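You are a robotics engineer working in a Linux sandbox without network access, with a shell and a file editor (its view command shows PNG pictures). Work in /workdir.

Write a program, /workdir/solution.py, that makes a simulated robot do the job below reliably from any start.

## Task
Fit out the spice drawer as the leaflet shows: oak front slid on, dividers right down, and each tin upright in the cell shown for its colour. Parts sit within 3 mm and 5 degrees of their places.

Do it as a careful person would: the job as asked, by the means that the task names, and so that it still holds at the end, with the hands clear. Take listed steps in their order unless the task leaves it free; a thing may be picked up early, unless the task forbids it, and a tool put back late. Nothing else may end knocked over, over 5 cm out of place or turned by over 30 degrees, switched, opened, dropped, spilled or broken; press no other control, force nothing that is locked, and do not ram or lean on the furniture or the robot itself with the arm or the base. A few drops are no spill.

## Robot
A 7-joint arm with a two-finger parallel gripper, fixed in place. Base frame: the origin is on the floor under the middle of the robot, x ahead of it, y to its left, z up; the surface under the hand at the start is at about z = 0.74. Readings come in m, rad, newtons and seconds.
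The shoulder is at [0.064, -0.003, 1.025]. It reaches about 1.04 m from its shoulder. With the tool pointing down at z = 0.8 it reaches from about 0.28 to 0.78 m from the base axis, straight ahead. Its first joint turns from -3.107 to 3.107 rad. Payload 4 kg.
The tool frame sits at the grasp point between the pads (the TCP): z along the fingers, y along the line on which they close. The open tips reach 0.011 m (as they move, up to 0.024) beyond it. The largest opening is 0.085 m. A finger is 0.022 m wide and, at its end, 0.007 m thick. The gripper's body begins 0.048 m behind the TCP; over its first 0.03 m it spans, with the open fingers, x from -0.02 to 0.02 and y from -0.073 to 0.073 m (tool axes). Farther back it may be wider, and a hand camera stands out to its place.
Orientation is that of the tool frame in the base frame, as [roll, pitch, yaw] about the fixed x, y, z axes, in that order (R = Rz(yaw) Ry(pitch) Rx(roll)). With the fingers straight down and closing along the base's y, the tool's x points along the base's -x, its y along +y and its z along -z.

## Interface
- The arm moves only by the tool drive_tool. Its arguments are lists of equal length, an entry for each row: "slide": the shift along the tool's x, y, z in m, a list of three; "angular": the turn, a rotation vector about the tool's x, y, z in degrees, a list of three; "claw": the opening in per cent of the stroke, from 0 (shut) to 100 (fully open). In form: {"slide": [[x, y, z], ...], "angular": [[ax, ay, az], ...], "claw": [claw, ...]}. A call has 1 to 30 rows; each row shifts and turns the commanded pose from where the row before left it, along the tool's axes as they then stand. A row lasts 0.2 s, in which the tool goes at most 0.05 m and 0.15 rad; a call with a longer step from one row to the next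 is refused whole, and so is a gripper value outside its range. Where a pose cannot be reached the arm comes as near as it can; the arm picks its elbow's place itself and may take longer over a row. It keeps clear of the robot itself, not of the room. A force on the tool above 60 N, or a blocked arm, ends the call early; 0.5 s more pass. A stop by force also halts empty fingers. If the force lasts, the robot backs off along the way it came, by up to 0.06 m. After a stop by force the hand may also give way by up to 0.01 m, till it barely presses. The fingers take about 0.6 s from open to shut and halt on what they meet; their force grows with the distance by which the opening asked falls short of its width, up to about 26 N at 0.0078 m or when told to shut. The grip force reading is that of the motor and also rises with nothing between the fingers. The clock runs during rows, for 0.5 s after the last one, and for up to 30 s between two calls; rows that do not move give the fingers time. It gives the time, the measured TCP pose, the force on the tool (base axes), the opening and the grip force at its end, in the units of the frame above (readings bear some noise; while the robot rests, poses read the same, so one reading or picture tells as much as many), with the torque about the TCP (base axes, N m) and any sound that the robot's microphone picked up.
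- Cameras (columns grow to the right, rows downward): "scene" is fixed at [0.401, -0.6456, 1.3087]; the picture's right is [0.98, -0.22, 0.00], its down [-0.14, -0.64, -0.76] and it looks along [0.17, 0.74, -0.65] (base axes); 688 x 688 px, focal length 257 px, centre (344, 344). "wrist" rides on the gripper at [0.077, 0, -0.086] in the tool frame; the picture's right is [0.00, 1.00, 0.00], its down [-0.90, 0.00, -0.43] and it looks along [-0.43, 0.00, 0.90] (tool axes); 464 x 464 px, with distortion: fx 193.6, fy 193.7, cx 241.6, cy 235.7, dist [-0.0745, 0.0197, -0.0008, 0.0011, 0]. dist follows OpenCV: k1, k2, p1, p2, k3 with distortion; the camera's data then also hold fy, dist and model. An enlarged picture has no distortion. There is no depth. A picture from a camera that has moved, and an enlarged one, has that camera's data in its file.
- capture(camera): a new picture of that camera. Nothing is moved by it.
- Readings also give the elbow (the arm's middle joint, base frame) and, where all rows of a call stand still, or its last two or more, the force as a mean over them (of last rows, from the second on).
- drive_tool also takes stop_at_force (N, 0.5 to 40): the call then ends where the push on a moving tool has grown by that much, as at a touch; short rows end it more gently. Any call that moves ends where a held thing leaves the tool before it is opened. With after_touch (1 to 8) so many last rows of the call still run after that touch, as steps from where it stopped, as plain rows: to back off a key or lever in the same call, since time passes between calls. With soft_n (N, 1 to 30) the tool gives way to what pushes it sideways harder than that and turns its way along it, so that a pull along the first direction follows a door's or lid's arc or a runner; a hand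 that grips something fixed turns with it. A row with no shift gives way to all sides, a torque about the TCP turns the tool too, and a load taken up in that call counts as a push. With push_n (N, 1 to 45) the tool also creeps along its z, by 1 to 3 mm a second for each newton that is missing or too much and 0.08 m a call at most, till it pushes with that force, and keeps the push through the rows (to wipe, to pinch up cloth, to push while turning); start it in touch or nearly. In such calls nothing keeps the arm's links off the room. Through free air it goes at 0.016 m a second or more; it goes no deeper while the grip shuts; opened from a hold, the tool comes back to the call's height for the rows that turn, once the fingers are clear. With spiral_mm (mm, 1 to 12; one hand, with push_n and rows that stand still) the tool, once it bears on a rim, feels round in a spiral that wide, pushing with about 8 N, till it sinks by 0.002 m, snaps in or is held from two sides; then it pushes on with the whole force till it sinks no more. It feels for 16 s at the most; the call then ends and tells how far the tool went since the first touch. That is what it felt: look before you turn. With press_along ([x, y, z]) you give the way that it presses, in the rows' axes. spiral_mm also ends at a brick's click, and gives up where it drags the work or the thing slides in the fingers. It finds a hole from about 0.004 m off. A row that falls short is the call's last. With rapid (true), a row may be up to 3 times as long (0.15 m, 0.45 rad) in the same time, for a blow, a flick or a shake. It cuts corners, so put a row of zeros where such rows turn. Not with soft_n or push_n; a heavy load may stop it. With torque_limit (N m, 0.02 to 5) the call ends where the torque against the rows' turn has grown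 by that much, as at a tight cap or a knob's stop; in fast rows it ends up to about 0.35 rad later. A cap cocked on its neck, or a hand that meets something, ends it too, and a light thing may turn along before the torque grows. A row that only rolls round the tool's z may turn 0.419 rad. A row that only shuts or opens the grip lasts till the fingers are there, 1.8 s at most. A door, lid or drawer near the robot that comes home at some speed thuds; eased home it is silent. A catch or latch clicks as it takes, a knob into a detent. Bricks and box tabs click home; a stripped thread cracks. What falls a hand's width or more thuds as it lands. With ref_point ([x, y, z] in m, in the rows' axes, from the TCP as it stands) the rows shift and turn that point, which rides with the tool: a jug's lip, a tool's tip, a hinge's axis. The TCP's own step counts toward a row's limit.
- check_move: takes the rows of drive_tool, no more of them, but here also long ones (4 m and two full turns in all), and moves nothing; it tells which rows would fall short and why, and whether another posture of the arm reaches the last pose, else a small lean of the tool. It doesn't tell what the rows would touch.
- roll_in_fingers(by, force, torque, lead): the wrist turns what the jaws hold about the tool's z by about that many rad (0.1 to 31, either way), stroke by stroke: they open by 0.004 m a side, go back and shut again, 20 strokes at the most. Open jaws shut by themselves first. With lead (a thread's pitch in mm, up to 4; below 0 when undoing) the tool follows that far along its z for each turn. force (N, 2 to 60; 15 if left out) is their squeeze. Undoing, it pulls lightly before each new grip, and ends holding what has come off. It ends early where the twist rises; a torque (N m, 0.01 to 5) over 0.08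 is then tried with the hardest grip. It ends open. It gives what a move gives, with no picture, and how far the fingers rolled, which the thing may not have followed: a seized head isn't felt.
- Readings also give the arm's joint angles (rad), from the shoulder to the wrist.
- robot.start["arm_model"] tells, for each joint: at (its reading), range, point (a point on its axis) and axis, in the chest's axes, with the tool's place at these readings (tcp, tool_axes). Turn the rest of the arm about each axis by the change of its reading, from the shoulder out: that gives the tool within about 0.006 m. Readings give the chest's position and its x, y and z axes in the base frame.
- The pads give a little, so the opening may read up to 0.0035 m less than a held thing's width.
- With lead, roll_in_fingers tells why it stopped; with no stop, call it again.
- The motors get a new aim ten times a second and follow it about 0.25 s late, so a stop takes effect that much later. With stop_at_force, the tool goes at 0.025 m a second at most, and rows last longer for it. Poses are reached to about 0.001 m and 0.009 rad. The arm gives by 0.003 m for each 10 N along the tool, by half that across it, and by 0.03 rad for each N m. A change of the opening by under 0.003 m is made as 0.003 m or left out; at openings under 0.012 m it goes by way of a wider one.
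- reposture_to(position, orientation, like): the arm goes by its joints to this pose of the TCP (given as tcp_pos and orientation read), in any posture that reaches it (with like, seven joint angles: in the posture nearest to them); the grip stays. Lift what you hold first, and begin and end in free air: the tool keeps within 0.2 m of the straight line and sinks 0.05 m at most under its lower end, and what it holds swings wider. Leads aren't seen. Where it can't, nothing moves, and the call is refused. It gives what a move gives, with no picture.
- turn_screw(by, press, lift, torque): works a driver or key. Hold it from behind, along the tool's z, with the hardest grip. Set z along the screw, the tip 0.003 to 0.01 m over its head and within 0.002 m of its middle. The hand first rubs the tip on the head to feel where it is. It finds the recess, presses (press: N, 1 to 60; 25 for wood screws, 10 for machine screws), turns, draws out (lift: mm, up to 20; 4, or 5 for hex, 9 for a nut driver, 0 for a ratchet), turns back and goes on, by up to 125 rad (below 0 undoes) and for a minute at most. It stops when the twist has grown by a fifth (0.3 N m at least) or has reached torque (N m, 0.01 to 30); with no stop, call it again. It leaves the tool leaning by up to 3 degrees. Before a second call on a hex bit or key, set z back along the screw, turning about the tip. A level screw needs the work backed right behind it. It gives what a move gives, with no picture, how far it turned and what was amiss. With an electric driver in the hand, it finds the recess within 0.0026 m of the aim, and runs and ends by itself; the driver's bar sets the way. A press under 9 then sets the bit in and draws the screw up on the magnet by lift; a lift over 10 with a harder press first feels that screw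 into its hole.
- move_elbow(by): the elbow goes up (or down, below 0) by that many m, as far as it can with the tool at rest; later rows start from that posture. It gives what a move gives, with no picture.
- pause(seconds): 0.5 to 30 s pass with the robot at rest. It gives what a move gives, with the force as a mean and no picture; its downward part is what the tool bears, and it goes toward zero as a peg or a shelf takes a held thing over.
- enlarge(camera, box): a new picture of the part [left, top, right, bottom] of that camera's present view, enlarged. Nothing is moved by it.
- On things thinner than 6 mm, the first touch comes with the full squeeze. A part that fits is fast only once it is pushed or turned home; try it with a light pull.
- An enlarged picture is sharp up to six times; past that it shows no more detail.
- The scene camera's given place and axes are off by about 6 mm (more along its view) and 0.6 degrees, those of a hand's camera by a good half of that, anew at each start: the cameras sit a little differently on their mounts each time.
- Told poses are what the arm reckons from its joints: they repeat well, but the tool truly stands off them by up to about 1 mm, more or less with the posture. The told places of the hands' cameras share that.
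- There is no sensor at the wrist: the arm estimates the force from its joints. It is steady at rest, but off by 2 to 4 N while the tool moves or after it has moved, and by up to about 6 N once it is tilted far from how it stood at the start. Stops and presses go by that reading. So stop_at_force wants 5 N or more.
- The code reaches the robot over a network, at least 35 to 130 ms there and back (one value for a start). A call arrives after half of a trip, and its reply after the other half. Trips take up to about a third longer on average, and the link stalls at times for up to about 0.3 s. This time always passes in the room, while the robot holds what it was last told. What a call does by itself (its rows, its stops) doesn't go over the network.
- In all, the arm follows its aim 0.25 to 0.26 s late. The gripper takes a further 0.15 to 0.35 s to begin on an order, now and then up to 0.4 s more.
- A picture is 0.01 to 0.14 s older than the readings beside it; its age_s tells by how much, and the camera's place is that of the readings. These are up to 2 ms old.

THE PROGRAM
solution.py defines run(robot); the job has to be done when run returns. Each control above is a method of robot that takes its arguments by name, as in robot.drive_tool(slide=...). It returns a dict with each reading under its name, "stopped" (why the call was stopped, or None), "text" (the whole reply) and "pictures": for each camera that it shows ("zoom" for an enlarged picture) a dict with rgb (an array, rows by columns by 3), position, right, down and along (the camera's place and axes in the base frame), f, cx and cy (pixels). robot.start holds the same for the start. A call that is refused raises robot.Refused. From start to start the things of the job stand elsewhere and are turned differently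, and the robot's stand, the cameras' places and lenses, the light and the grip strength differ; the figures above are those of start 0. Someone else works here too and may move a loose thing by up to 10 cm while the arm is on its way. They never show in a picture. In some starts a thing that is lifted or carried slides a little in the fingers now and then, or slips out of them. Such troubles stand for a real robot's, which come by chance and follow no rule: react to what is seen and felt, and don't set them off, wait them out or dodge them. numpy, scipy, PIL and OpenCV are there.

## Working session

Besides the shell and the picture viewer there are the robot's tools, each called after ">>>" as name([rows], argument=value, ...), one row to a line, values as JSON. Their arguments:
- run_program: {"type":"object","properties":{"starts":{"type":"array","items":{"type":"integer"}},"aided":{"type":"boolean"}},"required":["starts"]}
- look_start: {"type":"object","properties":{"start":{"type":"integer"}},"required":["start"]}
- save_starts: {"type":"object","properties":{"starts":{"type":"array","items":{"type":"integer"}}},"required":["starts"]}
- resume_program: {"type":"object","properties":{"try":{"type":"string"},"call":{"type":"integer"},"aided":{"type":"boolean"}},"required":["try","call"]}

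Start 0 reads:
t: 0.0
tcp_pos: [0.3197, 0.3302, 1.0416]
orientation: [-3.142, 0.0, -3.14]
ft_force: [0.0, 0.0, 0.0]
torque: [0.0, 0.0, 0.0]
width: 0.0853
grip_force: 0.1
joint angles: [0.873, 0.279, -0.037, 1.543, 0.01, 1.319, 2.231]
elbow: [0.1389, 0.0859, 1.4288]
chest position: [0.0001, 0.0002, 1.0248]
chest axes: [[1.0, 0.0004, 0.0], [-0.0004, 1.0, 0.0], [0.0, 0.0, 1.0]]
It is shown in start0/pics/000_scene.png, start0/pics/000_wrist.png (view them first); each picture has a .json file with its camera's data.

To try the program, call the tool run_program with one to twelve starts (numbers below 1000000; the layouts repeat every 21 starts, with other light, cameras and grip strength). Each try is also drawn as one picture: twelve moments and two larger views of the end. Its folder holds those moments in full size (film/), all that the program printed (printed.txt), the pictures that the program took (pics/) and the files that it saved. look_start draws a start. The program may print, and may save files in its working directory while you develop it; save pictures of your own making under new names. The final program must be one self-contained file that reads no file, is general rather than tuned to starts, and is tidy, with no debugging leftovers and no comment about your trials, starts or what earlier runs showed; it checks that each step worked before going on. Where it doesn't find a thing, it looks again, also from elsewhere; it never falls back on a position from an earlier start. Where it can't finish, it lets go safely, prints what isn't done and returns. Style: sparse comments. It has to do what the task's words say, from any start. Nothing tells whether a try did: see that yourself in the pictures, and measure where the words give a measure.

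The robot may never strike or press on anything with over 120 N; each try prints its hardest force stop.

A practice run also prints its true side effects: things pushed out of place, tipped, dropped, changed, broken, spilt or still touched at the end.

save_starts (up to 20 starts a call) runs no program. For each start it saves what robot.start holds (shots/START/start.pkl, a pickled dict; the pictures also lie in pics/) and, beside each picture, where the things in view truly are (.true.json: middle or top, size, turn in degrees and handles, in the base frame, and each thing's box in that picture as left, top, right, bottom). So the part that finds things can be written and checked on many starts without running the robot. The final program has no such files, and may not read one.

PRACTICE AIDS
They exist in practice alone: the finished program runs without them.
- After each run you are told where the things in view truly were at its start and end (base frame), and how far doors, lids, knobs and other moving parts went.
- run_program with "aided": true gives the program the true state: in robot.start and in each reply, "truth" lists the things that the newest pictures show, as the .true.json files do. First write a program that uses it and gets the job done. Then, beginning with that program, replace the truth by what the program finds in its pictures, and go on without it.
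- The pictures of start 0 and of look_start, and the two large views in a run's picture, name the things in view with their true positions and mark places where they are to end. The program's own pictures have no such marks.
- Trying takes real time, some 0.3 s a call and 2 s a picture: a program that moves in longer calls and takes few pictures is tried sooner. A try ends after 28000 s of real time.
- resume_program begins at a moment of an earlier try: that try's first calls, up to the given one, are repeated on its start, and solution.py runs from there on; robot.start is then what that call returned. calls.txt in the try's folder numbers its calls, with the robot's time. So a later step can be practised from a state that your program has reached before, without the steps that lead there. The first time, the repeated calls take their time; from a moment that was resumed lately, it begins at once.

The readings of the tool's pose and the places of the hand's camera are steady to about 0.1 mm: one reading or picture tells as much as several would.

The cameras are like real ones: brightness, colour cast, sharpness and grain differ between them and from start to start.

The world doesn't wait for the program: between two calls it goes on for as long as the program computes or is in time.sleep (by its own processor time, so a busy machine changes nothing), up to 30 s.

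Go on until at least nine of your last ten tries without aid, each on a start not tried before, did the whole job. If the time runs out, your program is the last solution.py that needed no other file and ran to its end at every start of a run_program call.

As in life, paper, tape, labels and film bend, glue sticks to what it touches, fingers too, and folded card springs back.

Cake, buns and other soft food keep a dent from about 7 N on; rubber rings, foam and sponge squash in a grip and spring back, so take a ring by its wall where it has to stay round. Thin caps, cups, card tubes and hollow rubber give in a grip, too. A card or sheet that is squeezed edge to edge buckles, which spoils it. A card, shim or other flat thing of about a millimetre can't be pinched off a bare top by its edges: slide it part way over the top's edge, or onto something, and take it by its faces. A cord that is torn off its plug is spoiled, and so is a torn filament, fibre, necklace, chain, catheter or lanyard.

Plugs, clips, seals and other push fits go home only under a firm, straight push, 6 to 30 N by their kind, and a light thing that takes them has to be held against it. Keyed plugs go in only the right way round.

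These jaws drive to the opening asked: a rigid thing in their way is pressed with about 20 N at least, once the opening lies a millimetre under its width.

```bash
cd /workdir; ls -laR . | head -50; cat start0/pics/*.json; nproc; python3 -c "import cv2, scipy, numpy; print(cv2.__version__, scipy.__version__, numpy.__version__)"
```

```text
.:
total 16
drwxr-xr-x  4 agent agent 4096 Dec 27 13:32 .
drwxr-xr-x 22 root  root  4096 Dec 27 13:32 ..
drwxr-xr-x  2 agent agent 4096 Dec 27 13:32 pics
drwxr-xr-x  3 agent agent 4096 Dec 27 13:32 start0

./pics:
total 8
drwxr-xr-x 2 agent agent 4096 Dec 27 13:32 .
drwxr-xr-x 4 agent agent 4096 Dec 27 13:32 ..

./start0:
total 12
drwxr-xr-x 3 agent agent 4096 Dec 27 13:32 .
drwxr-xr-x 4 agent agent 4096 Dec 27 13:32 ..
drwxr-xr-x 2 agent agent 4096 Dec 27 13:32 pics

./start0/pics:
total 1056
drwxr-xr-x 2 agent agent   4096 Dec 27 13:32 .
drwxr-xr-x 3 agent agent   4096 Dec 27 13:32 ..
-rw-r--r-- 1 agent agent    198 Jan  1  1970 000_scene.json
-rw-r--r-- 1 agent agent 728461 Jan  1  1970 000_scene.png
-rw-r--r-- 1 agent agent    274 Jan  1  1970 000_wrist.json
-rw-r--r-- 1 agent agent 335468 Jan  1  1970 000_wrist.png
{"position": [0.401, -0.6456, 1.3087], "right": [0.9755, -0.2201, 0.0], "down": [-0.1439, -0.6378, -0.7566], "along": [0.1666, 0.7381, -0.6538], "f": 256.7, "cx": 344.0, "cy": 344.0, "age_s": 0.068}{"position": [0.2428, 0.3298, 1.1278], "right": [-0.0033, 1.0, 0.0009], "down": [0.9021, 0.0026, 0.4314], "along": [0.4314, 0.0023, -0.9021], "f": 193.6, "cx": 241.6, "cy": 235.7, "fy": 193.7, "dist": [-0.0745, 0.0197, -0.0008, 0.0011, 0], "model": "radial", "age_s": 0.046}2
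4.12.0 1.16.1 2.3.5
```

View /workdir/start0/pics/000_scene.png

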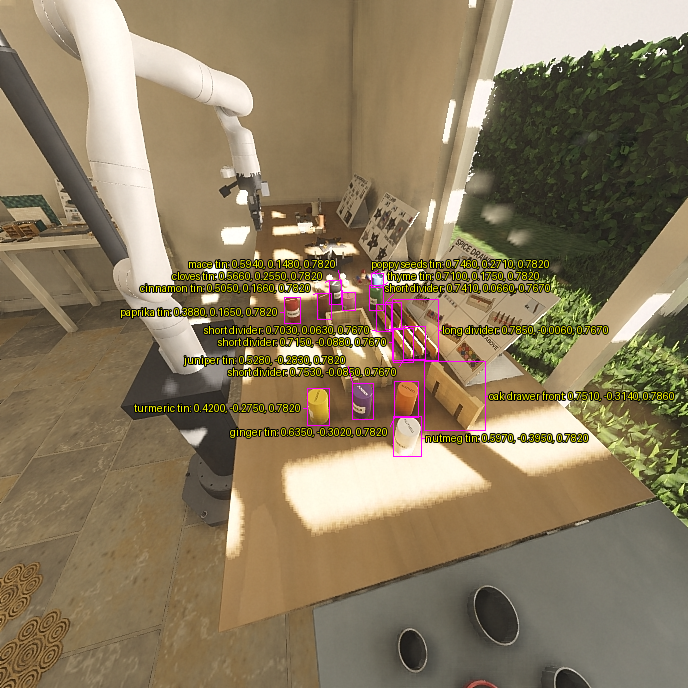

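View /workdir/start0/pics/000_wrist.png

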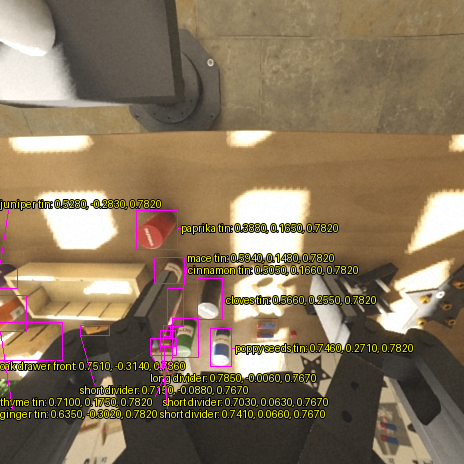

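>>> save_starts(starts=[0,1,2,3,4,5,6,7,8,9,10,11,12,13,14,15,16,17,18,19])

```text
shots/0: start.pkl, pics/000_scene.true.json, pics/000_wrist.true.json
shots/1: start.pkl, pics/000_scene.true.json, pics/000_wrist.true.json
shots/2: start.pkl, pics/000_scene.true.json, pics/000_wrist.true.json
shots/3: start.pkl, pics/000_scene.true.json, pics/000_wrist.true.json
shots/4: start.pkl, pics/000_scene.true.json, pics/000_wrist.true.json
shots/5: start.pkl, pics/000_scene.true.json, pics/000_wrist.true.json
shots/6: start.pkl, pics/000_scene.true.json, pics/000_wrist.true.json
shots/7: start.pkl, pics/000_scene.true.json, pics/000_wrist.true.json
shots/8: start.pkl, pics/000_scene.true.json, pics/000_wrist.true.json
shots/9: start.pkl, pics/000_scene.true.json, pics/000_wrist.true.json
shots/10: start.pkl, pics/000_scene.true.json, pics/000_wrist.true.json
shots/11: start.pkl, pics/000_scene.true.json, pics/000_wrist.true.json
shots/12: start.pkl, pics/000_scene.true.json, pics/000_wrist.true.json
shots/13: start.pkl, pics/000_scene.true.json, pics/000_wrist.true.json
shots/14: start.pkl, pics/000_scene.true.json, pics/000_wrist.true.json
shots/15: start.pkl, pics/000_scene.true.json, pics/000_wrist.true.json
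shots/16: start.pkl, pics/000_scene.true.json, pics/000_wrist.true.json
shots/17: start.pkl, pics/000_scene.true.json, pics/000_wrist.true.json
shots/18: start.pkl, pics/000_scene.true.json, pics/000_wrist.true.json
shots/19: start.pkl, pics/000_scene.true.json, pics/000_wrist.true.json
```

>>> look_start(start=1)

```text
t: 0.0
tcp_pos: [0.3367, 0.3131, 1.0641]
orientation: [3.142, -0.001, -3.141]
ft_force: [0.0, 0.0, 0.0]
torque: [0.0, 0.0, 0.0]
width: 0.0851
grip_force: 0.0
joint angles: [0.838, 0.262, -0.007, 1.494, 0.0, 1.386, 2.297]
elbow: [0.1371, 0.0768, 1.4311]
chest position: [0.0, 0.0001, 1.0248]
chest axes: [[1.0, 0.0004, 0.0], [-0.0004, 1.0, 0.0], [0.0, 0.0, 1.0]]
pictures: runs/002_start1/pics/000_scene.png, runs/002_start1/pics/000_wrist.png
```

```bash
cd /workdir; ls -R shots/0 runs; cat shots/0/pics/000_scene.true.json; echo; python3 -c "
import pickle
d=pickle.load(open('shots/0/start.pkl','rb'))
for k,v in d.items():
    if k=='pictures':
        for c,p in v.items(): print(c,{a:(b if a!='rgb' else b.shape) for a,b in p.items()})
    else: print(k,v)
"
```

```text
runs:
002_start1

runs/002_start1:
pics

runs/002_start1/pics:
000_scene.json
000_scene.png
000_wrist.json
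000_wrist.png

shots/0:
pics
start.pkl

shots/0/pics:
000_scene.json
000_scene.png
000_scene.true.json
000_wrist.json
000_wrist.png
000_wrist.true.json
{"time_s": 0.0, "things": [{"name": "oak drawer front", "centre": [0.751, -0.314, 0.786], "size": [0.018, 0.156, 0.092], "yaw": 14.0, "tilt": 0, "foot_top_z": [0.74, 0.832], "box": [424, 361, 485, 430]}, {"name": "long divider", "centre": [0.785, -0.006, 0.767], "size": [0.301, 0.006, 0.044], "yaw": -85.0, "tilt": 0, "foot_top_z": [0.745, 0.789], "box": [392, 299, 438, 360]}, {"name": "short divider", "centre": [0.715, -0.088, 0.767], "size": [0.121, 0.006, 0.044], "yaw": -85.0, "tilt": 0, "foot_top_z": [0.745, 0.789], "box": [393, 328, 413, 362]}, {"name": "short divider", "centre": [0.703, 0.063, 0.767], "size": [0.121, 0.006, 0.044], "yaw": -85.0, "tilt": 0, "foot_top_z": [0.745, 0.789], "box": [376, 304, 391, 331]}, {"name": "short divider", "centre": [0.753, -0.085, 0.767], "size": [0.121, 0.006, 0.044], "yaw": -85.0, "tilt": 0, "foot_top_z": [0.745, 0.789], "box": [403, 326, 425, 359]}, {"name": "short divider", "centre": [0.741, 0.066, 0.767], "size": [0.121, 0.006, 0.044], "yaw": -85.0, "tilt": 0, "foot_top_z": [0.745, 0.789], "box": [385, 302, 401, 329]}, {"name": "cinnamon tin", "centre": [0.505, 0.166, 0.782], "size": [0.048, 0.048, 0.085], "yaw": -154.0, "tilt": 0, "foot_top_z": [0.74, 0.825], "box": [317, 293, 331, 319]}, {"name": "paprika tin", "centre": [0.388, 0.165, 0.782], "size": [0.048, 0.048, 0.085], "yaw": 8.0, "tilt": 0, "foot_top_z": [0.74, 0.825], "box": [284, 297, 300, 323]}, {"name": "turmeric tin", "centre": [0.42, -0.275, 0.782], "size": [0.048, 0.048, 0.085], "yaw": -114.0, "tilt": 0, "foot_top_z": [0.74, 0.825], "box": [307, 388, 329, 425]}, {"name": "thyme tin", "centre": [0.71, 0.175, 0.782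], "size": [0.048, 0.048, 0.085], "yaw": -78.0, "tilt": 0, "foot_top_z": [0.74, 0.825], "box": [369, 285, 383, 310]}, {"name": "cloves tin", "centre": [0.566, 0.255, 0.782], "size": [0.048, 0.048, 0.085], "yaw": 50.0, "tilt": 0, "foot_top_z": [0.74, 0.825], "box": [329, 280, 341, 304]}, {"name": "ginger tin", "centre": [0.635, -0.302, 0.782], "size": [0.048, 0.048, 0.085], "yaw": 130.0, "tilt": 0, "foot_top_z": [0.74, 0.825], "box": [394, 381, 418, 417]}, {"name": "poppy seeds tin", "centre": [0.746, 0.271, 0.782], "size": [0.048, 0.048, 0.085], "yaw": -94.0, "tilt": 0, "foot_top_z": [0.74, 0.825], "box": [371, 273, 383, 287]}, {"name": "mace tin", "centre": [0.594, 0.148, 0.782], "size": [0.048, 0.048, 0.085], "yaw": -100.0, "tilt": 0, "foot_top_z": [0.74, 0.825], "box": [342, 292, 355, 310]}, {"name": "nutmeg tin", "centre": [0.597, -0.395, 0.782], "size": [0.048, 0.048, 0.085], "yaw": -82.0, "tilt": 0, "foot_top_z": [0.74, 0.825], "box": [393, 416, 421, 456]}, {"name": "juniper tin", "centre": [0.528, -0.283, 0.782], "size": [0.048, 0.048, 0.085], "yaw": -68.0, "tilt": 0, "foot_top_z": [0.74, 0.825], "box": [352, 383, 373, 419]}]}
stopped None
text t: 0.0
tcp_pos: [0.3197, 0.3302, 1.0416]
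orientation: [-3.142, 0.0, -3.14]
ft_force: [0.0, 0.0, 0.0]
torque: [0.0, 0.0, 0.0]
width: 0.0853
grip_force: 0.1
joint angles: [0.873, 0.279, -0.037, 1.543, 0.01, 1.319, 2.231]
elbow: [0.1389, 0.0859, 1.4288]
chest position: [0.0001, 0.0002, 1.0248]
chest axes: [[1.0, 0.0004, 0.0], [-0.0004, 1.0, 0.0], [0.0, 0.0, 1.0]]
t 0.0
tcp_pos [0.3197, 0.3302, 1.0416]
orientation [-3.142, 0.0, -3.14]
ft_force [0.0, 0.0, 0.0]
torque [0.0, 0.0, 0.0]
width 0.0853
grip_force 0.1
joint angles [0.873, 0.279, -0.037, 1.543, 0.01, 1.319, 2.231]
elbow [0.1389, 0.0859, 1.4288]
chest position [0.0001, 0.0002, 1.0248]
chest axes [[1.0, 0.0004, 0.0], [-0.0004, 1.0, 0.0], [0.0, 0.0, 1.0]]
scene {'position': array([ 0.401 , -0.6456,  1.3087]), 'right': array([ 0.9755, -0.2201,  0.    ]), 'down': array([-0.1439, -0.6378, -0.7566]), 'along': array([ 0.1666,  0.7381, -0.6538]), 'f': 256.7, 'cx': 344.0, 'cy': 344.0, 'age_s': 0.068, 'rgb': (688, 688, 3)}
wrist {'position': array([0.2428, 0.3298, 1.1278]), 'right': array([-3.3e-03,  1.0e+00,  9.0e-04]), 'down': array([0.9021, 0.0026, 0.4314]), 'along': array([ 0.4314,  0.0023, -0.9021]), 'f': 193.6, 'cx': 241.6, 'cy': 235.7, 'fy': 193.7, 'dist': array([-0.0745,  0.0197, -0.0008,  0.0011,  0.    ]), 'model': 'radial', 'age_s': 0.046, 'rgb': (464, 464, 3)}
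arm_model {'at': [0.87354, 0.27995, -0.03665, 1.54322, 0.01065, 1.3186, 2.23088], 'range': [[-3.05433, 3.05433], [-2.19911, 2.19911], [-3.05433, 3.05433], [0.03491, 2.53073], [-3.05433, 3.05433], [-2.04204, 2.04204], [-3.05433, 3.05433]], 'point': [[0.06, 0.0, -0.1284], [0.0641, -0.0035, 0.0], [0.1063, 0.037, 0.2022], [0.1386, 0.0855, 0.4044], [0.2573, 0.2489, 0.3525], [0.32, 0.3301, 0.3261], [0.3199, 0.3302, 0.1586]], 'axis': [[0.0, 0.0, 1.0], [-0.7666, 0.6422, 0.0], [-0.1774, -0.2118, -0.9611], [-0.7887, 0.6147, 0.0101], [-0.5933, -0.7654, 0.2495], [-0.7904, 0.6126, -0.0002], [-0.0001, 0.0001, 1.0]], 'slides': [False, False, False, False, False, False, False], 'tcp': [0.3199, 0.3302, 0.0166], 'tool_axes': [[-1.0, -0.0007, -0.0001], [-0.0007, 1.0, -0.0001], [0.0001, -0.0001, -1.0]]}
```

View /workdir/runs/002_start1/pics/000_scene.png

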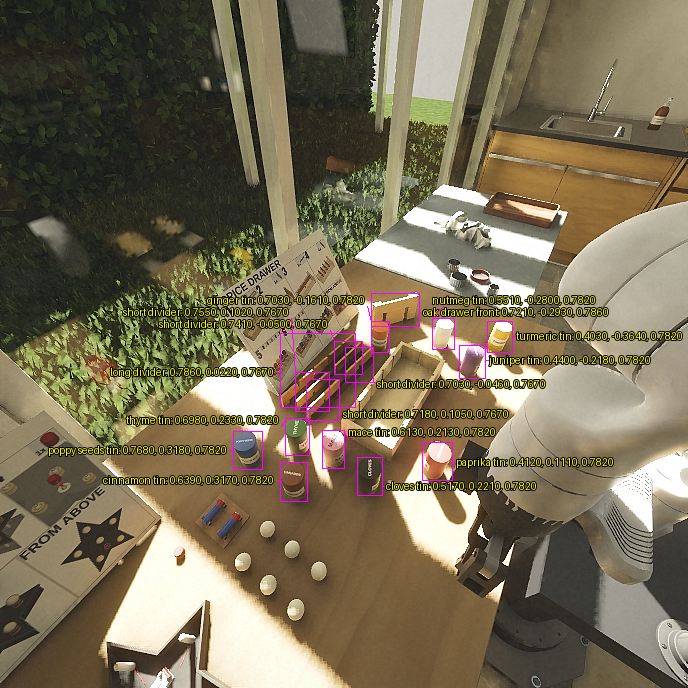

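```bash
cd /workdir; cat > lay.py <<'E'
import json,pickle,numpy as np
from PIL import Image
for s in range(20):
    d=pickle.load(open(f'shots/{s}/start.pkl','rb'))
    th={}
    T=[]
    for c in('scene','wrist'):
        for t in json.load(open(f'shots/{s}/pics/000_{c}.true.json'))['things']:
            k=(t['name'],tuple(t['centre']))
            if k not in th: th[k]=t
    print(s,'cam',d['pictures']['scene']['position'],d['pictures']['scene']['f'],d['pictures']['scene']['rgb'].shape,'tcp',d['tcp_pos'],'chest',d['chest position'],d['pictures']['wrist']['f'])
    for k,t in th.items():
        print('    ',t['name'],t['centre'],t['size'],t['yaw'])
E
python3 lay.py > lay.txt; grep cam lay.txt; head -70 lay.txt; python3 -c "
import pickle
from PIL import Image
import numpy as np
ims=[]
for s in range(12):
    d=pickle.load(open(f'shots/{s}/start.pkl','rb'))
    ims.append(np.array(Image.fromarray(d['pictures']['scene']['rgb']).resize((500,500))))
Image.fromarray(np.vstack([np.hstack(ims[i*4:i*4+4]) for i in range(3)])).save('m_scene.png')
"
```

```text
0 cam [ 0.401  -0.6456  1.3087] 256.7 (688, 688, 3) tcp [0.3197, 0.3302, 1.0416] chest [0.0001, 0.0002, 1.0248] 193.6
1 cam [0.4023 0.4965 1.4684] 329.3 (688, 688, 3) tcp [0.3367, 0.3131, 1.0641] chest [0.0, 0.0001, 1.0248] 193.6
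2 cam [0.4004 0.4963 1.468 ] 298.0 (688, 688, 3) tcp [0.4621, -0.228, 1.0255] chest [0.0001, 0.0, 1.0247] 193.6
3 cam [ 0.4026 -0.4963  1.3088] 295.9 (688, 688, 3) tcp [0.4692, 0.2454, 1.0857] chest [-0.0, 0.0, 1.0247] 193.6
4 cam [ 0.4027 -0.6466  1.3096] 346.6 (688, 688, 3) tcp [0.5283, 0.1286, 1.0085] chest [-0.0, -0.0, 1.0248] 193.6
5 cam [ 0.401  -0.4973  1.4674] 314.2 (688, 688, 3) tcp [0.4485, 0.1021, 1.0375] chest [-0.0, 0.0002, 1.0246] 193.6
6 cam [0.2228 0.4961 1.3093] 338.5 (688, 688, 3) tcp [0.4592, -0.0259, 1.0993] chest [0.0001, -0.0, 1.0247] 193.6
7 cam [ 0.4006 -0.6453  1.3091] 260.6 (688, 688, 3) tcp [0.4585, 0.0356, 1.0979] chest [-0.0001, 0.0, 1.0248] 193.6
8 cam [ 0.402  -0.4974  1.3077] 303.0 (688, 688, 3) tcp [0.5382, -0.0193, 0.9931] chest [-0.0001, -0.0, 1.0248] 193.6
9 cam [ 0.4015 -0.6457  1.4687] 257.0 (688, 688, 3) tcp [0.4598, -0.0228, 1.0675] chest [-0.0002, -0.0001, 1.0249] 193.6
10 cam [0.4015 0.6462 1.4683] 352.6 (688, 688, 3) tcp [0.4897, -0.221, 1.0461] chest [0.0001, -0.0, 1.0246] 193.6
11 cam [ 0.4015 -0.4969  1.4675] 283.0 (688, 688, 3) tcp [0.4445, 0.2126, 1.0323] chest [0.0002, 0.0, 1.025] 193.6
12 cam [0.4015 0.4961 1.4684] 337.4 (688, 688, 3) tcp [0.384, -0.2831, 1.074] chest [-0.0001, 0.0, 1.0247] 193.6
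13 cam [ 0.4011 -0.4971  1.4676] 284.9 (688, 688, 3) tcp [0.4017, 0.2887, 1.037] chest [-0.0001, -0.0001, 1.0247] 193.6
14 cam [0.4015 0.4964 1.4681] 346.6 (688, 688, 3) tcp [0.4468, -0.2853, 1.0566] chest [-0.0, -0.0001, 1.0249] 193.6
15 cam [ 0.4008 -0.4979  1.3071] 301.1 (688, 688, 3) tcp [0.3155, -0.3342, 1.0707] chest [0.0, 0.0002, 1.0246] 193.6
16 cam [ 0.4013 -0.4981  1.4672] 287.2 (688, 688, 3) tcp [0.2694, -0.3724, 1.038] chest [-0.0, 0.0, 1.0248] 193.6
17 cam [0.4022 0.6459 1.4689] 322.8 (688, 688, 3) tcp [0.3625, 0.2946, 1.0993] chest [0.0, 0.0001, 1.0248] 193.6
18 cam [0.4016 0.4967 1.469 ] 332.3 (688, 688, 3) tcp [0.4372, -0.1431, 1.0696] chest [0.0002, -0.0001, 1.0246] 193.6
19 cam [ 0.3995 -0.6455  1.4689] 265.8 (688, 688, 3) tcp [0.404, 0.3191, 1.0068] chest [-0.0, 0.0001, 1.0247] 193.6
0 cam [ 0.401  -0.6456  1.3087] 256.7 (688, 688, 3) tcp [0.3197, 0.3302, 1.0416] chest [0.0001, 0.0002, 1.0248] 193.6
     oak drawer front [0.751, -0.314, 0.786] [0.018, 0.156, 0.092] 14.0
     long divider [0.785, -0.006, 0.767] [0.301, 0.006, 0.044] -85.0
     short divider [0.715, -0.088, 0.767] [0.121, 0.006, 0.044] -85.0
     short divider [0.703, 0.063, 0.767] [0.121, 0.006, 0.044] -85.0
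     short divider [0.753, -0.085, 0.767] [0.121, 0.006, 0.044] -85.0
     short divider [0.741, 0.066, 0.767] [0.121, 0.006, 0.044] -85.0
     cinnamon tin [0.505, 0.166, 0.782] [0.048, 0.048, 0.085] -154.0
     paprika tin [0.388, 0.165, 0.782] [0.048, 0.048, 0.085] 8.0
     turmeric tin [0.42, -0.275, 0.782] [0.048, 0.048, 0.085] -114.0
     thyme tin [0.71, 0.175, 0.782] [0.048, 0.048, 0.085] -78.0
     cloves tin [0.566, 0.255, 0.782] [0.048, 0.048, 0.085] 50.0
     ginger tin [0.635, -0.302, 0.782] [0.048, 0.048, 0.085] 130.0
     poppy seeds tin [0.746, 0.271, 0.782] [0.048, 0.048, 0.085] -94.0
     mace tin [0.594, 0.148, 0.782] [0.048, 0.048, 0.085] -100.0
     nutmeg tin [0.597, -0.395, 0.782] [0.048, 0.048, 0.085] -82.0
     juniper tin [0.528, -0.283, 0.782] [0.048, 0.048, 0.085] -68.0
1 cam [0.4023 0.4965 1.4684] 329.3 (688, 688, 3) tcp [0.3367, 0.3131, 1.0641] chest [0.0, 0.0001, 1.0248] 193.6
     oak drawer front [0.721, -0.293, 0.786] [0.018, 0.156, 0.092] -35.0
     long divider [0.786, 0.022, 0.767] [0.301, 0.006, 0.044] -95.0
     short divider [0.703, -0.046, 0.767] [0.121, 0.006, 0.044] -95.0
     short divider [0.718, 0.105, 0.767] [0.121, 0.006, 0.044] -95.0
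     short divider [0.741, -0.05, 0.767] [0.121, 0.006, 0.044] -95.0
     short divider [0.755, 0.102, 0.767] [0.121, 0.006, 0.044] -95.0
     cinnamon tin [0.639, 0.317, 0.782] [0.048, 0.048, 0.085] -157.0
     paprika tin [0.412, 0.111, 0.782] [0.048, 0.048, 0.085] 94.0
     turmeric tin [0.403, -0.364, 0.782] [0.048, 0.048, 0.085] -152.0
     thyme tin [0.698, 0.233, 0.782] [0.048, 0.048, 0.085] -60.0
     cloves tin [0.517, 0.221, 0.782] [0.048, 0.048, 0.085] -60.0
     ginger tin [0.703, -0.161, 0.782] [0.048, 0.048, 0.085] -151.0
     poppy seeds tin [0.768, 0.318, 0.782] [0.048, 0.048, 0.085] -139.0
     mace tin [0.613, 0.213, 0.782] [0.048, 0.048, 0.085] -81.0
     nutmeg tin [0.551, -0.28, 0.782] [0.048, 0.048, 0.085] -40.0
     juniper tin [0.44, -0.218, 0.782] [0.048, 0.048, 0.085] -62.0
2 cam [0.4004 0.4963 1.468 ] 298.0 (688, 688, 3) tcp [0.4621, -0.228, 1.0255] chest [0.0001, 0.0, 1.0247] 193.6
     oak drawer front [0.775, -0.306, 0.786] [0.018, 0.156, 0.092] 9.0
     long divider [0.788, -0.021, 0.767] [0.301, 0.006, 0.044] -90.0
     short divider [0.712, -0.097, 0.767] [0.121, 0.006, 0.044] -90.0
     short divider [0.712, 0.055, 0.767] [0.121, 0.006, 0.044] -90.0
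     short divider [0.75, -0.097, 0.767] [0.121, 0.006, 0.044] -90.0
     short divider [0.75, 0.055, 0.767] [0.121, 0.006, 0.044] -90.0
     cinnamon tin [0.649, 0.264, 0.782] [0.048, 0.048, 0.085] 63.0
     paprika tin [0.508, 0.16, 0.782] [0.048, 0.048, 0.085] -129.0
     turmeric tin [0.479, -0.436, 0.782] [0.048, 0.048, 0.085] -60.0
     thyme tin [0.728, 0.168, 0.782] [0.048, 0.048, 0.085] -81.0
     cloves tin [0.419, 0.277, 0.782] [0.048, 0.048, 0.085] -52.0
     ginger tin [0.664, -0.307, 0.782] [0.048, 0.048, 0.085] -153.0
     poppy seeds tin [0.745, 0.242, 0.782] [0.048, 0.048, 0.085] -81.0
     mace tin [0.609, 0.178, 0.782] [0.048, 0.048, 0.085] -102.0
     nutmeg tin [0.539, -0.304, 0.782] [0.048, 0.048, 0.085] -74.0
     juniper tin [0.45, -0.283, 0.782] [0.048, 0.048, 0.085] -80.0
3 cam [ 0.4026 -0.4963  1.3088] 295.9 (688, 688, 3) tcp [0.4692, 0.2454, 1.0857] chest [-0.0, 0.0, 1.0247] 193.6
     oak drawer front [0.753, -0.296, 0.786] [0.018, 0.156, 0.092] 37.0
     long divider [0.766, 0.046, 0.767] [0.301, 0.006, 0.044] -94.0
     short divider [0.685, -0.025, 0.767] [0.121, 0.006, 0.044] -94.0
     short divider [0.695, 0.127, 0.767] [0.121, 0.006, 0.044] -94.0
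     short divider [0.723, -0.027, 0.767] [0.121, 0.006, 0.044] -94.0
     short divider [0.733, 0.125, 0.767] [0.121, 0.006, 0.044] -94.0
     cinnamon tin [0.608, 0.315, 0.782] [0.048, 0.048, 0.085] -124.0
     paprika tin [0.538, 0.207, 0.782] [0.048, 0.048, 0.085] -90.0
     turmeric tin [0.429, -0.255, 0.782] [0.048, 0.048, 0.085] -84.0
     thyme tin [0.702, 0.233, 0.782] [0.048, 0.048, 0.085] -74.0
     cloves tin [0.464, 0.339, 0.782] [0.048, 0.048, 0.085] -37.0
     ginger tin [0.615, -0.239, 0.782] [0.048, 0.048, 0.085] -102.0
     poppy seeds tin [0.684, 0.316, 0.782] [0.048, 0.048, 0.085] -94.0
     mace tin [0.624, 0.22, 0.782] [0.048, 0.048, 0.085] -92.0
     nutmeg tin [0.603, -0.366, 0.782] [0.048, 0.048, 0.085] -94.0
     juniper tin [0.509, -0.293, 0.782] [0.048, 0.048, 0.085] -33.0
4 cam [ 0.4027 -0.6466  1.3096] 346.6 (688, 688, 3) tcp [0.5283, 0.1286, 1.0085] chest [-0.0, -0.0, 1.0248] 193.6
     oak drawer front [0.739, -0.37, 0.786] [0.018, 0.156, 0.092] -16.0
```

View /workdir/m_scene.png

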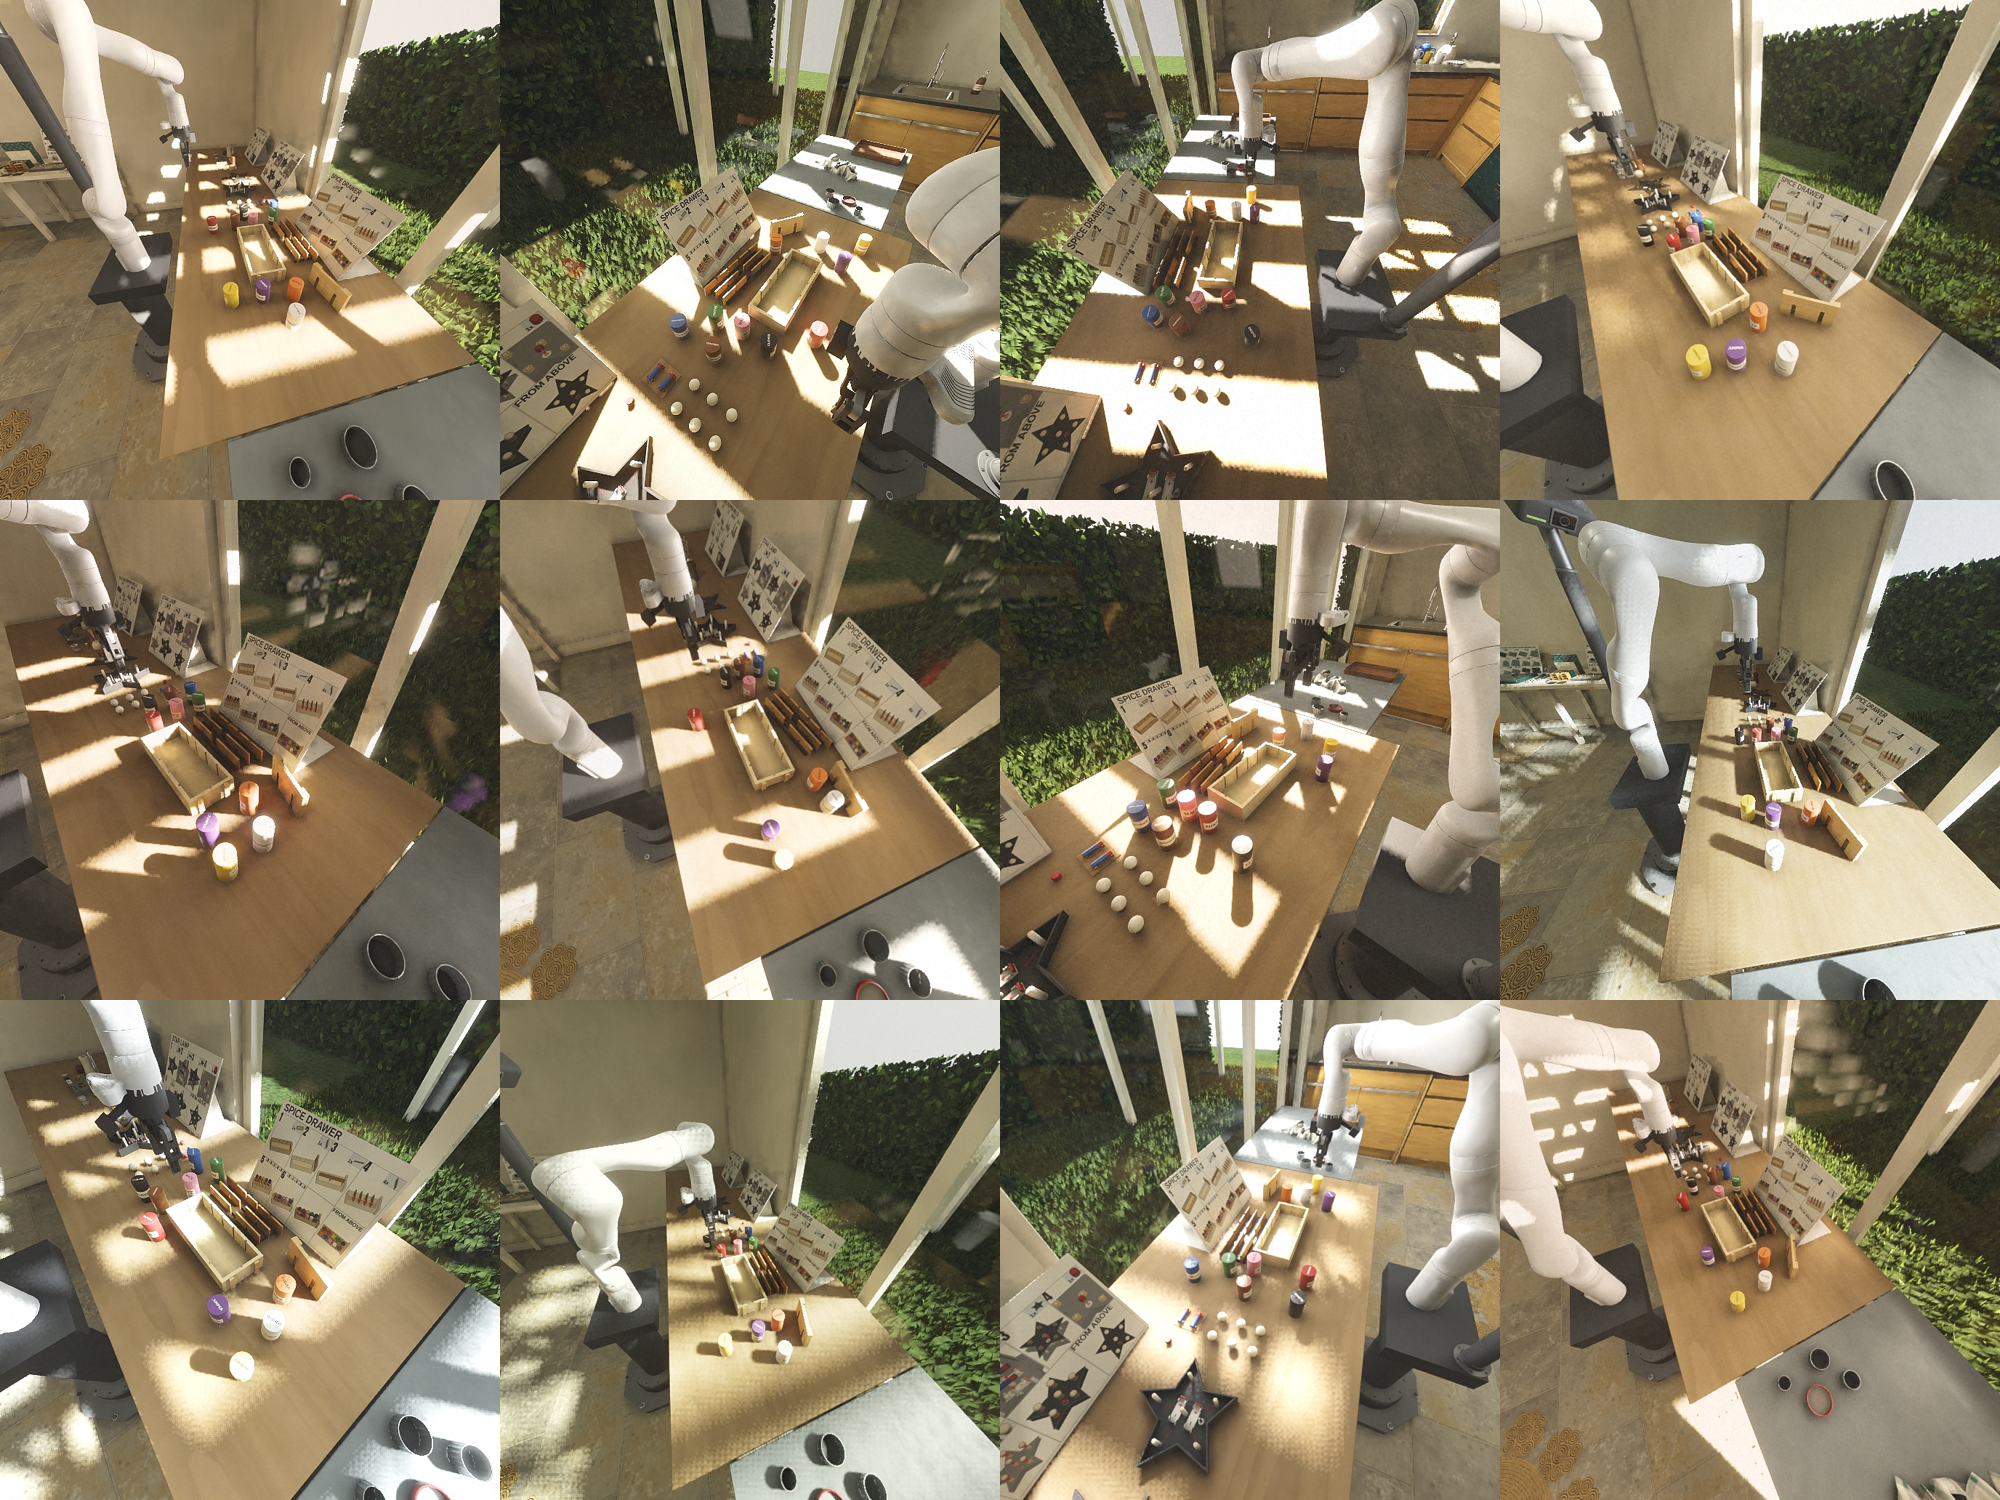

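```bash
cd /workdir; mkdir -p dev; cat > dev/base0.py <<'E'
import numpy as np, cv2, pickle
from scipy.spatial.transform import Rotation as Rot

def down(yaw, lean=0.0):
    """tool down; yaw = direction of tool x"""
    R = Rot.from_euler('z', yaw).as_matrix() @ np.diag([1., -1., -1.])
    return R @ Rot.from_euler('y', lean).as_matrix()

class Arm:
    def __init__(s, robot):
        s.r = robot; s.take(robot.start); s.claw = 100; s.n = 0
    def take(s, o):
        s.o = o
        s.p = np.array(o['tcp_pos']); s.R = Rot.from_euler('xyz', o['orientation']).as_matrix()
        return o
    def go(s, p, R=None, claw=None, step=0.045, **kw):
        R = s.R if R is None else R
        if claw is not None: s.claw = claw
        p = np.array(p, float)
        rv = Rot.from_matrix(s.R.T @ R).as_rotvec()
        n = max(1, int(np.ceil(max(np.linalg.norm(p - s.p) / step, np.linalg.norm(rv) / 0.14))))
        d = (p - s.p) / n
        Rk = s.R; sl = []; an = []
        for k in range(n):
            sl.append((Rk.T @ d).tolist()); an.append(np.degrees(rv / n).tolist())
            Rk = Rk @ Rot.from_rotvec(rv / n).as_matrix()
        for i in range(0, n, 30):
            o = s.take(s.r.drive_tool(slide=sl[i:i+30], angular=an[i:i+30], claw=[s.claw] * len(sl[i:i+30]), **kw))
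        print('go', np.round(p, 4), 'err', np.round((s.p - p) * 1e3, 1), 'rot', np.round(np.degrees(Rot.from_matrix(R.T @ s.R).as_rotvec()), 2), o['stopped'], o['t'], o['joint angles'], list(o.get('pictures', {})))
        return o
    def save(s, name, o):
        pickle.dump(dict(o), open(name + '.pkl', 'wb'))
E
cat dev/base0.py > solution.py; cat >> solution.py <<'E'

def run(robot):
    a = Arm(robot)
    o = robot.enlarge(camera='scene', box=[420, 220, 570, 370]); print(o['text']); print({k:(v if k!='rgb' else v.shape) for k,v in o['pictures']['zoom'].items()})
    o = a.go([0.6, 0.0, 1.05], down(np.pi, 0)); print(o['text'])
    o = robot.capture(camera='wrist'); print(o['text'])
    o = robot.enlarge(camera='wrist', box=[100, 60, 380, 340]); print(o['text']); print({k:(v if k!='rgb' else v.shape) for k,v in o['pictures']['zoom'].items()})
    o = a.go([0.68, 0.0, 1.02], down(np.pi, -0.7))
    o = robot.capture(camera='wrist')
    o = robot.enlarge(camera='wrist', box=[100, 60, 380, 340])
    o = a.go([0.65, 0.0, 1.0], down(np.pi, 0))
    o = robot.capture(camera='wrist')
    o = robot.enlarge(camera='wrist', box=[100, 60, 380, 340])
E
```

```text
(no output)
```

>>> run_program(starts=[0], aided=true)

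```text
start 0: the program ran to its end; ended at 7 s after 10 calls; force stops 0; side effects: none; picture: runs/003_start0/film.png
truly, at the start (base frame, m): oak drawer front middle [0.751, -0.314, 0.786], turned 14.0 degrees; long divider middle [0.785, -0.006, 0.767], turned -85.0 degrees; short divider middle [0.715, -0.088, 0.767], turned -85.0 degrees; short divider middle [0.703, 0.063, 0.767], turned -85.0 degrees; short divider middle [0.753, -0.085, 0.767], turned -85.0 degrees; short divider middle [0.741, 0.066, 0.767], turned -85.0 degrees; cinnamon tin middle [0.505, 0.166, 0.782], turned -154.0 degrees; paprika tin middle [0.388, 0.165, 0.782], turned 8.0 degrees; turmeric tin middle [0.42, -0.275, 0.782], turned -114.0 degrees; thyme tin middle [0.71, 0.175, 0.782], turned -78.0 degrees; cloves tin middle [0.566, 0.255, 0.782], turned 50.0 degrees; ginger tin middle [0.635, -0.302, 0.782], turned 130.0 degrees; poppy seeds tin middle [0.746, 0.271, 0.782], turned -94.0 degrees; mace tin middle [0.594, 0.148, 0.782], turned -100.0 degrees; nutmeg tin middle [0.597, -0.395, 0.782], turned -82.0 degrees; juniper tin middle [0.528, -0.283, 0.782], turned -68.0 degrees
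truly, at the end (base frame, m): oak drawer front middle [0.751, -0.314, 0.786], turned 14.0 degrees; long divider middle [0.785, -0.006, 0.767], turned -85.0 degrees; short divider middle [0.715, -0.088, 0.767], turned -85.0 degrees; short divider middle [0.703, 0.063, 0.767], turned -85.0 degrees; short divider middle [0.753, -0.085, 0.767], turned -85.0 degrees; short divider middle [0.741, 0.066, 0.767], turned -85.0 degrees; cinnamon tin middle [0.505, 0.166, 0.782], turned -154.0 degrees; paprika tin middle [0.388, 0.165, 0.782], turned 8.0 degrees; turmeric tin middle [0.42, -0.275, 0.782], turned -114.0 degrees; thyme tin middle [0.71, 0.175, 0.782], turned -78.0 degrees; cloves tin middle [0.566, 0.255, 0.782], turned 50.0 degrees; ginger tin middle [0.635, -0.302, 0.782], turned 130.0 degrees; poppy seeds tin middle [0.746, 0.271, 0.782], turned -94.0 degrees; mace tin middle [0.594, 0.148, 0.782], turned -100.0 degrees; nutmeg tin middle [0.597, -0.395, 0.782], turned -82.0 degrees; juniper tin middle [0.528, -0.283, 0.782], turned -68.0 degrees
4.59 times; it has an f, cx and cy of its own
{'position': array([ 0.401 , -0.6456,  1.3087]), 'right': array([ 0.9755, -0.2201,  0.    ]), 'down': array([-0.1439, -0.6378, -0.7566]), 'along': array([ 0.1666,  0.7381, -0.6538]), 'f': 1177.6, 'cx': -348.6, 'cy': 568.7, 'age_s': 0.045, 'rgb': (688, 688, 3)}
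go [0.6  0.   1.05] err [-0.5 -0.9 -0.1] rot [-0.21  0.23 -0.09] None 2.7 [-0.122, 0.583, -0.23, 1.058, 0.124, 1.517, 3.063] []
t: 2.7
tcp_pos: [0.5995, -0.0009, 1.0499]
orientation: [3.138, -0.004, -3.14]
ft_force: [1.2, 2.3, 1.0]
torque: [-0.45, 0.17, -0.04]
width: 0.0853
grip_force: 0.0
joint angles: [-0.122, 0.583, -0.23, 1.058, 0.124, 1.517, 3.063]
elbow: [0.2879, -0.0329, 1.3771]
joints allow a turn about the tool's z of: [6.283, 0.0]
chest position: [0.0001, 0.0002, 1.0248]
chest axes: [[1.0, -0.0001, 0.0], [0.0001, 1.0, 0.0], [0.0, 0.0, 1.0]]
taken
1.55 times; it has an f, cx and cy of its own
{'position': array([ 0.5233, -0.0022,  1.1365]), 'right': array([-0.0028,  1.    ,  0.0025]), 'down': array([0.903 , 0.0014, 0.4298]), 'along': array([ 0.4298,  0.0034, -0.903 ]), 'f': 299.5, 'cx': 235.5, 'cy': 292.1, 'age_s': 0.044, 'rgb': (464, 464, 3)}
go [0.68 0.   1.02] err [0.7 0.4 0.4] rot [0.44 0.   0.07] None 4.8 [-0.265, 0.396, -0.372, 1.73, 0.48, 0.37, 2.717] []
go [0.65 0.   1.  ] err [-0.6 -1.1 -0.1] rot [-0.09 -0.23 -0.09] None 6.7 [-0.192, 0.756, -0.447, 0.949, 0.3, 1.487, 2.976] []
```

```bash
cd /workdir; ls -R runs/003_start0; cat runs/003_start0/calls.txt; cat runs/003_start0/printed.txt | head -20
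```

```text
runs/003_start0:
calls.txt
film
film.png
pics
printed.txt
solution.py

runs/003_start0/film:
00_0s.png
01_0s.png
02_0s.png
03_7s.png
04_7s.png
05_7s.png
06_7s.png
07_7s.png
08_7s.png
09_7s.png
10_7s.png
11_7s.png

runs/003_start0/pics:
000_scene.json
000_scene.png
000_wrist.json
000_wrist.png
001_zoom.json
001_zoom.png
003_wrist.json
003_wrist.png
004_zoom.json
004_zoom.png
006_wrist.json
006_wrist.png
007_zoom.json
007_zoom.png
010_wrist.json
010_wrist.png
011_zoom.json
011_zoom.png
1 0.1 s enlarge
2 2.7 s drive_tool
3 2.8 s capture
4 2.9 s enlarge
5 4.8 s drive_tool
6 4.9 s capture
7 4.9 s enlarge
8 6.7 s drive_tool
9 6.8 s capture
10 6.9 s enlarge
4.59 times; it has an f, cx and cy of its own
{'position': array([ 0.401 , -0.6456,  1.3087]), 'right': array([ 0.9755, -0.2201,  0.    ]), 'down': array([-0.1439, -0.6378, -0.7566]), 'along': array([ 0.1666,  0.7381, -0.6538]), 'f': 1177.6, 'cx': -348.6, 'cy': 568.7, 'age_s': 0.045, 'rgb': (688, 688, 3)}
go [0.6  0.   1.05] err [-0.5 -0.9 -0.1] rot [-0.21  0.23 -0.09] None 2.7 [-0.122, 0.583, -0.23, 1.058, 0.124, 1.517, 3.063] []
t: 2.7
tcp_pos: [0.5995, -0.0009, 1.0499]
orientation: [3.138, -0.004, -3.14]
ft_force: [1.2, 2.3, 1.0]
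torque: [-0.45, 0.17, -0.04]
width: 0.0853
grip_force: 0.0
joint angles: [-0.122, 0.583, -0.23, 1.058, 0.124, 1.517, 3.063]
elbow: [0.2879, -0.0329, 1.3771]
joints allow a turn about the tool's z of: [6.283, 0.0]
chest position: [0.0001, 0.0002, 1.0248]
chest axes: [[1.0, -0.0001, 0.0], [0.0001, 1.0, 0.0], [0.0, 0.0, 1.0]]
taken
1.55 times; it has an f, cx and cy of its own
{'position': array([ 0.5233, -0.0022,  1.1365]), 'right': array([-0.0028,  1.    ,  0.0025]), 'down': array([0.903 , 0.0014, 0.4298]), 'along': array([ 0.4298,  0.0034, -0.903 ]), 'f': 299.5, 'cx': 235.5, 'cy': 292.1, 'age_s': 0.044, 'rgb': (464, 464, 3)}
go [0.68 0.   1.02] err [0.7 0.4 0.4] rot [0.44 0.   0.07] None 4.8 [-0.265, 0.396, -0.372, 1.73, 0.48, 0.37, 2.717] []
go [0.65 0.   1.  ] err [-0.6 -1.1 -0.1] rot [-0.09 -0.23 -0.09] None 6.7 [-0.192, 0.756, -0.447, 0.949, 0.3, 1.487, 2.976] []
```

View /workdir/runs/003_start0/film.png

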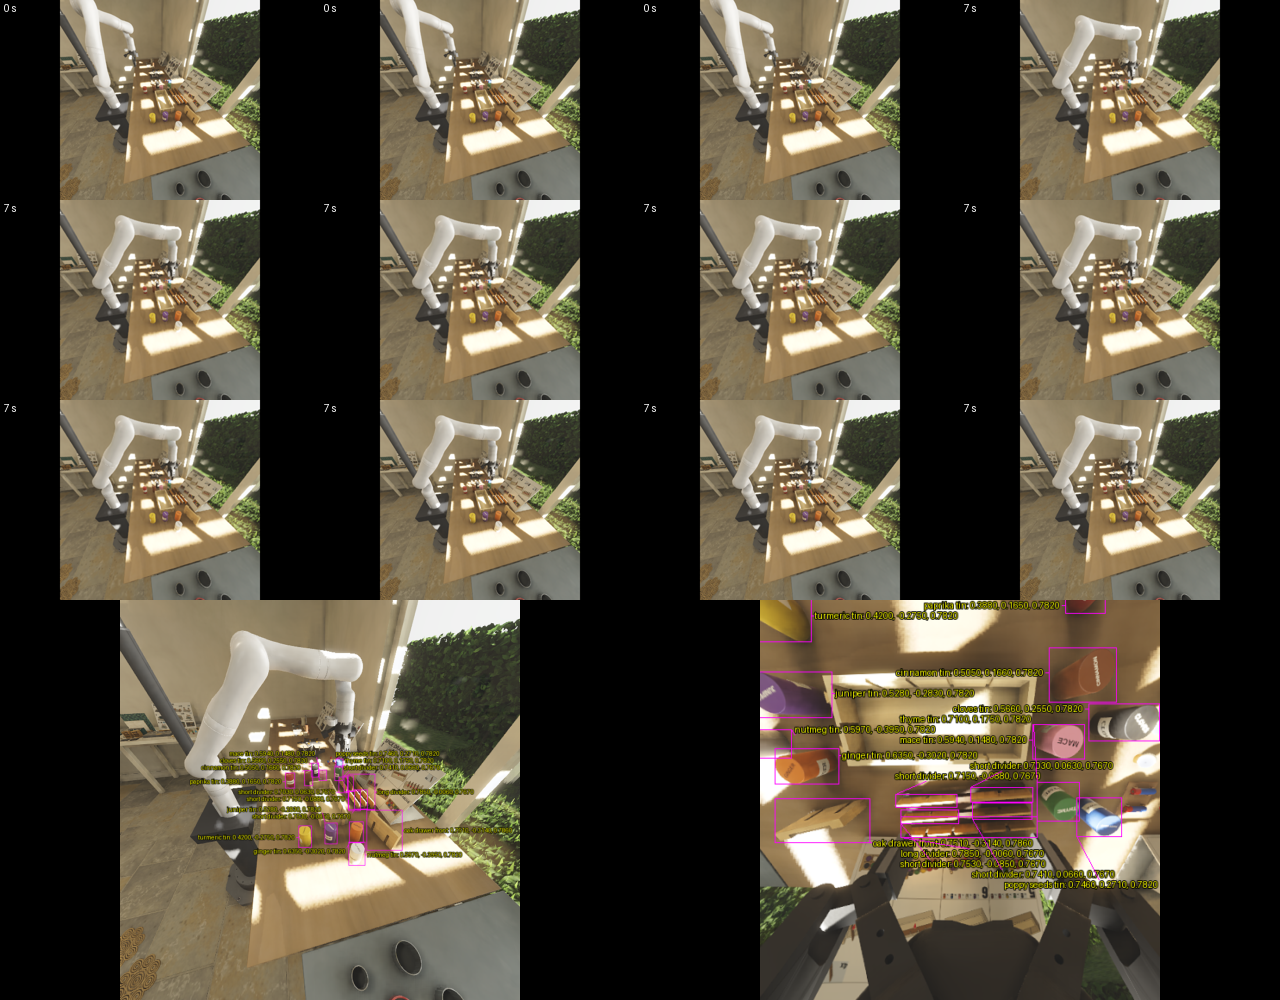

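```bash
cd /workdir; cat > mont.py <<'E'
import sys
from PIL import Image
out=sys.argv[1]; cols=int(sys.argv[2]); sz=int(sys.argv[3]); fs=sys.argv[4:]
rows=(len(fs)+cols-1)//cols
M=Image.new('RGB',(cols*sz,rows*sz))
from PIL import ImageDraw
for i,f in enumerate(fs):
    im=Image.open(f).convert('RGB'); s=sz/max(im.size); im=im.resize((int(im.size[0]*s),int(im.size[1]*s)),Image.LANCZOS)
    ImageDraw.Draw(im).text((3,3),'/'.join(f.split('/')[-3:])[-44:],fill=(0,255,255))
    M.paste(im,((i%cols)*sz,(i//cols)*sz))
M.save(out)
E
P=runs/003_start0/pics; python3 mont.py m.png 3 600 $P/001_zoom.png $P/003_wrist.png $P/004_zoom.png $P/006_wrist.png $P/007_zoom.png $P/011_zoom.png
```

```text
(no output)
```

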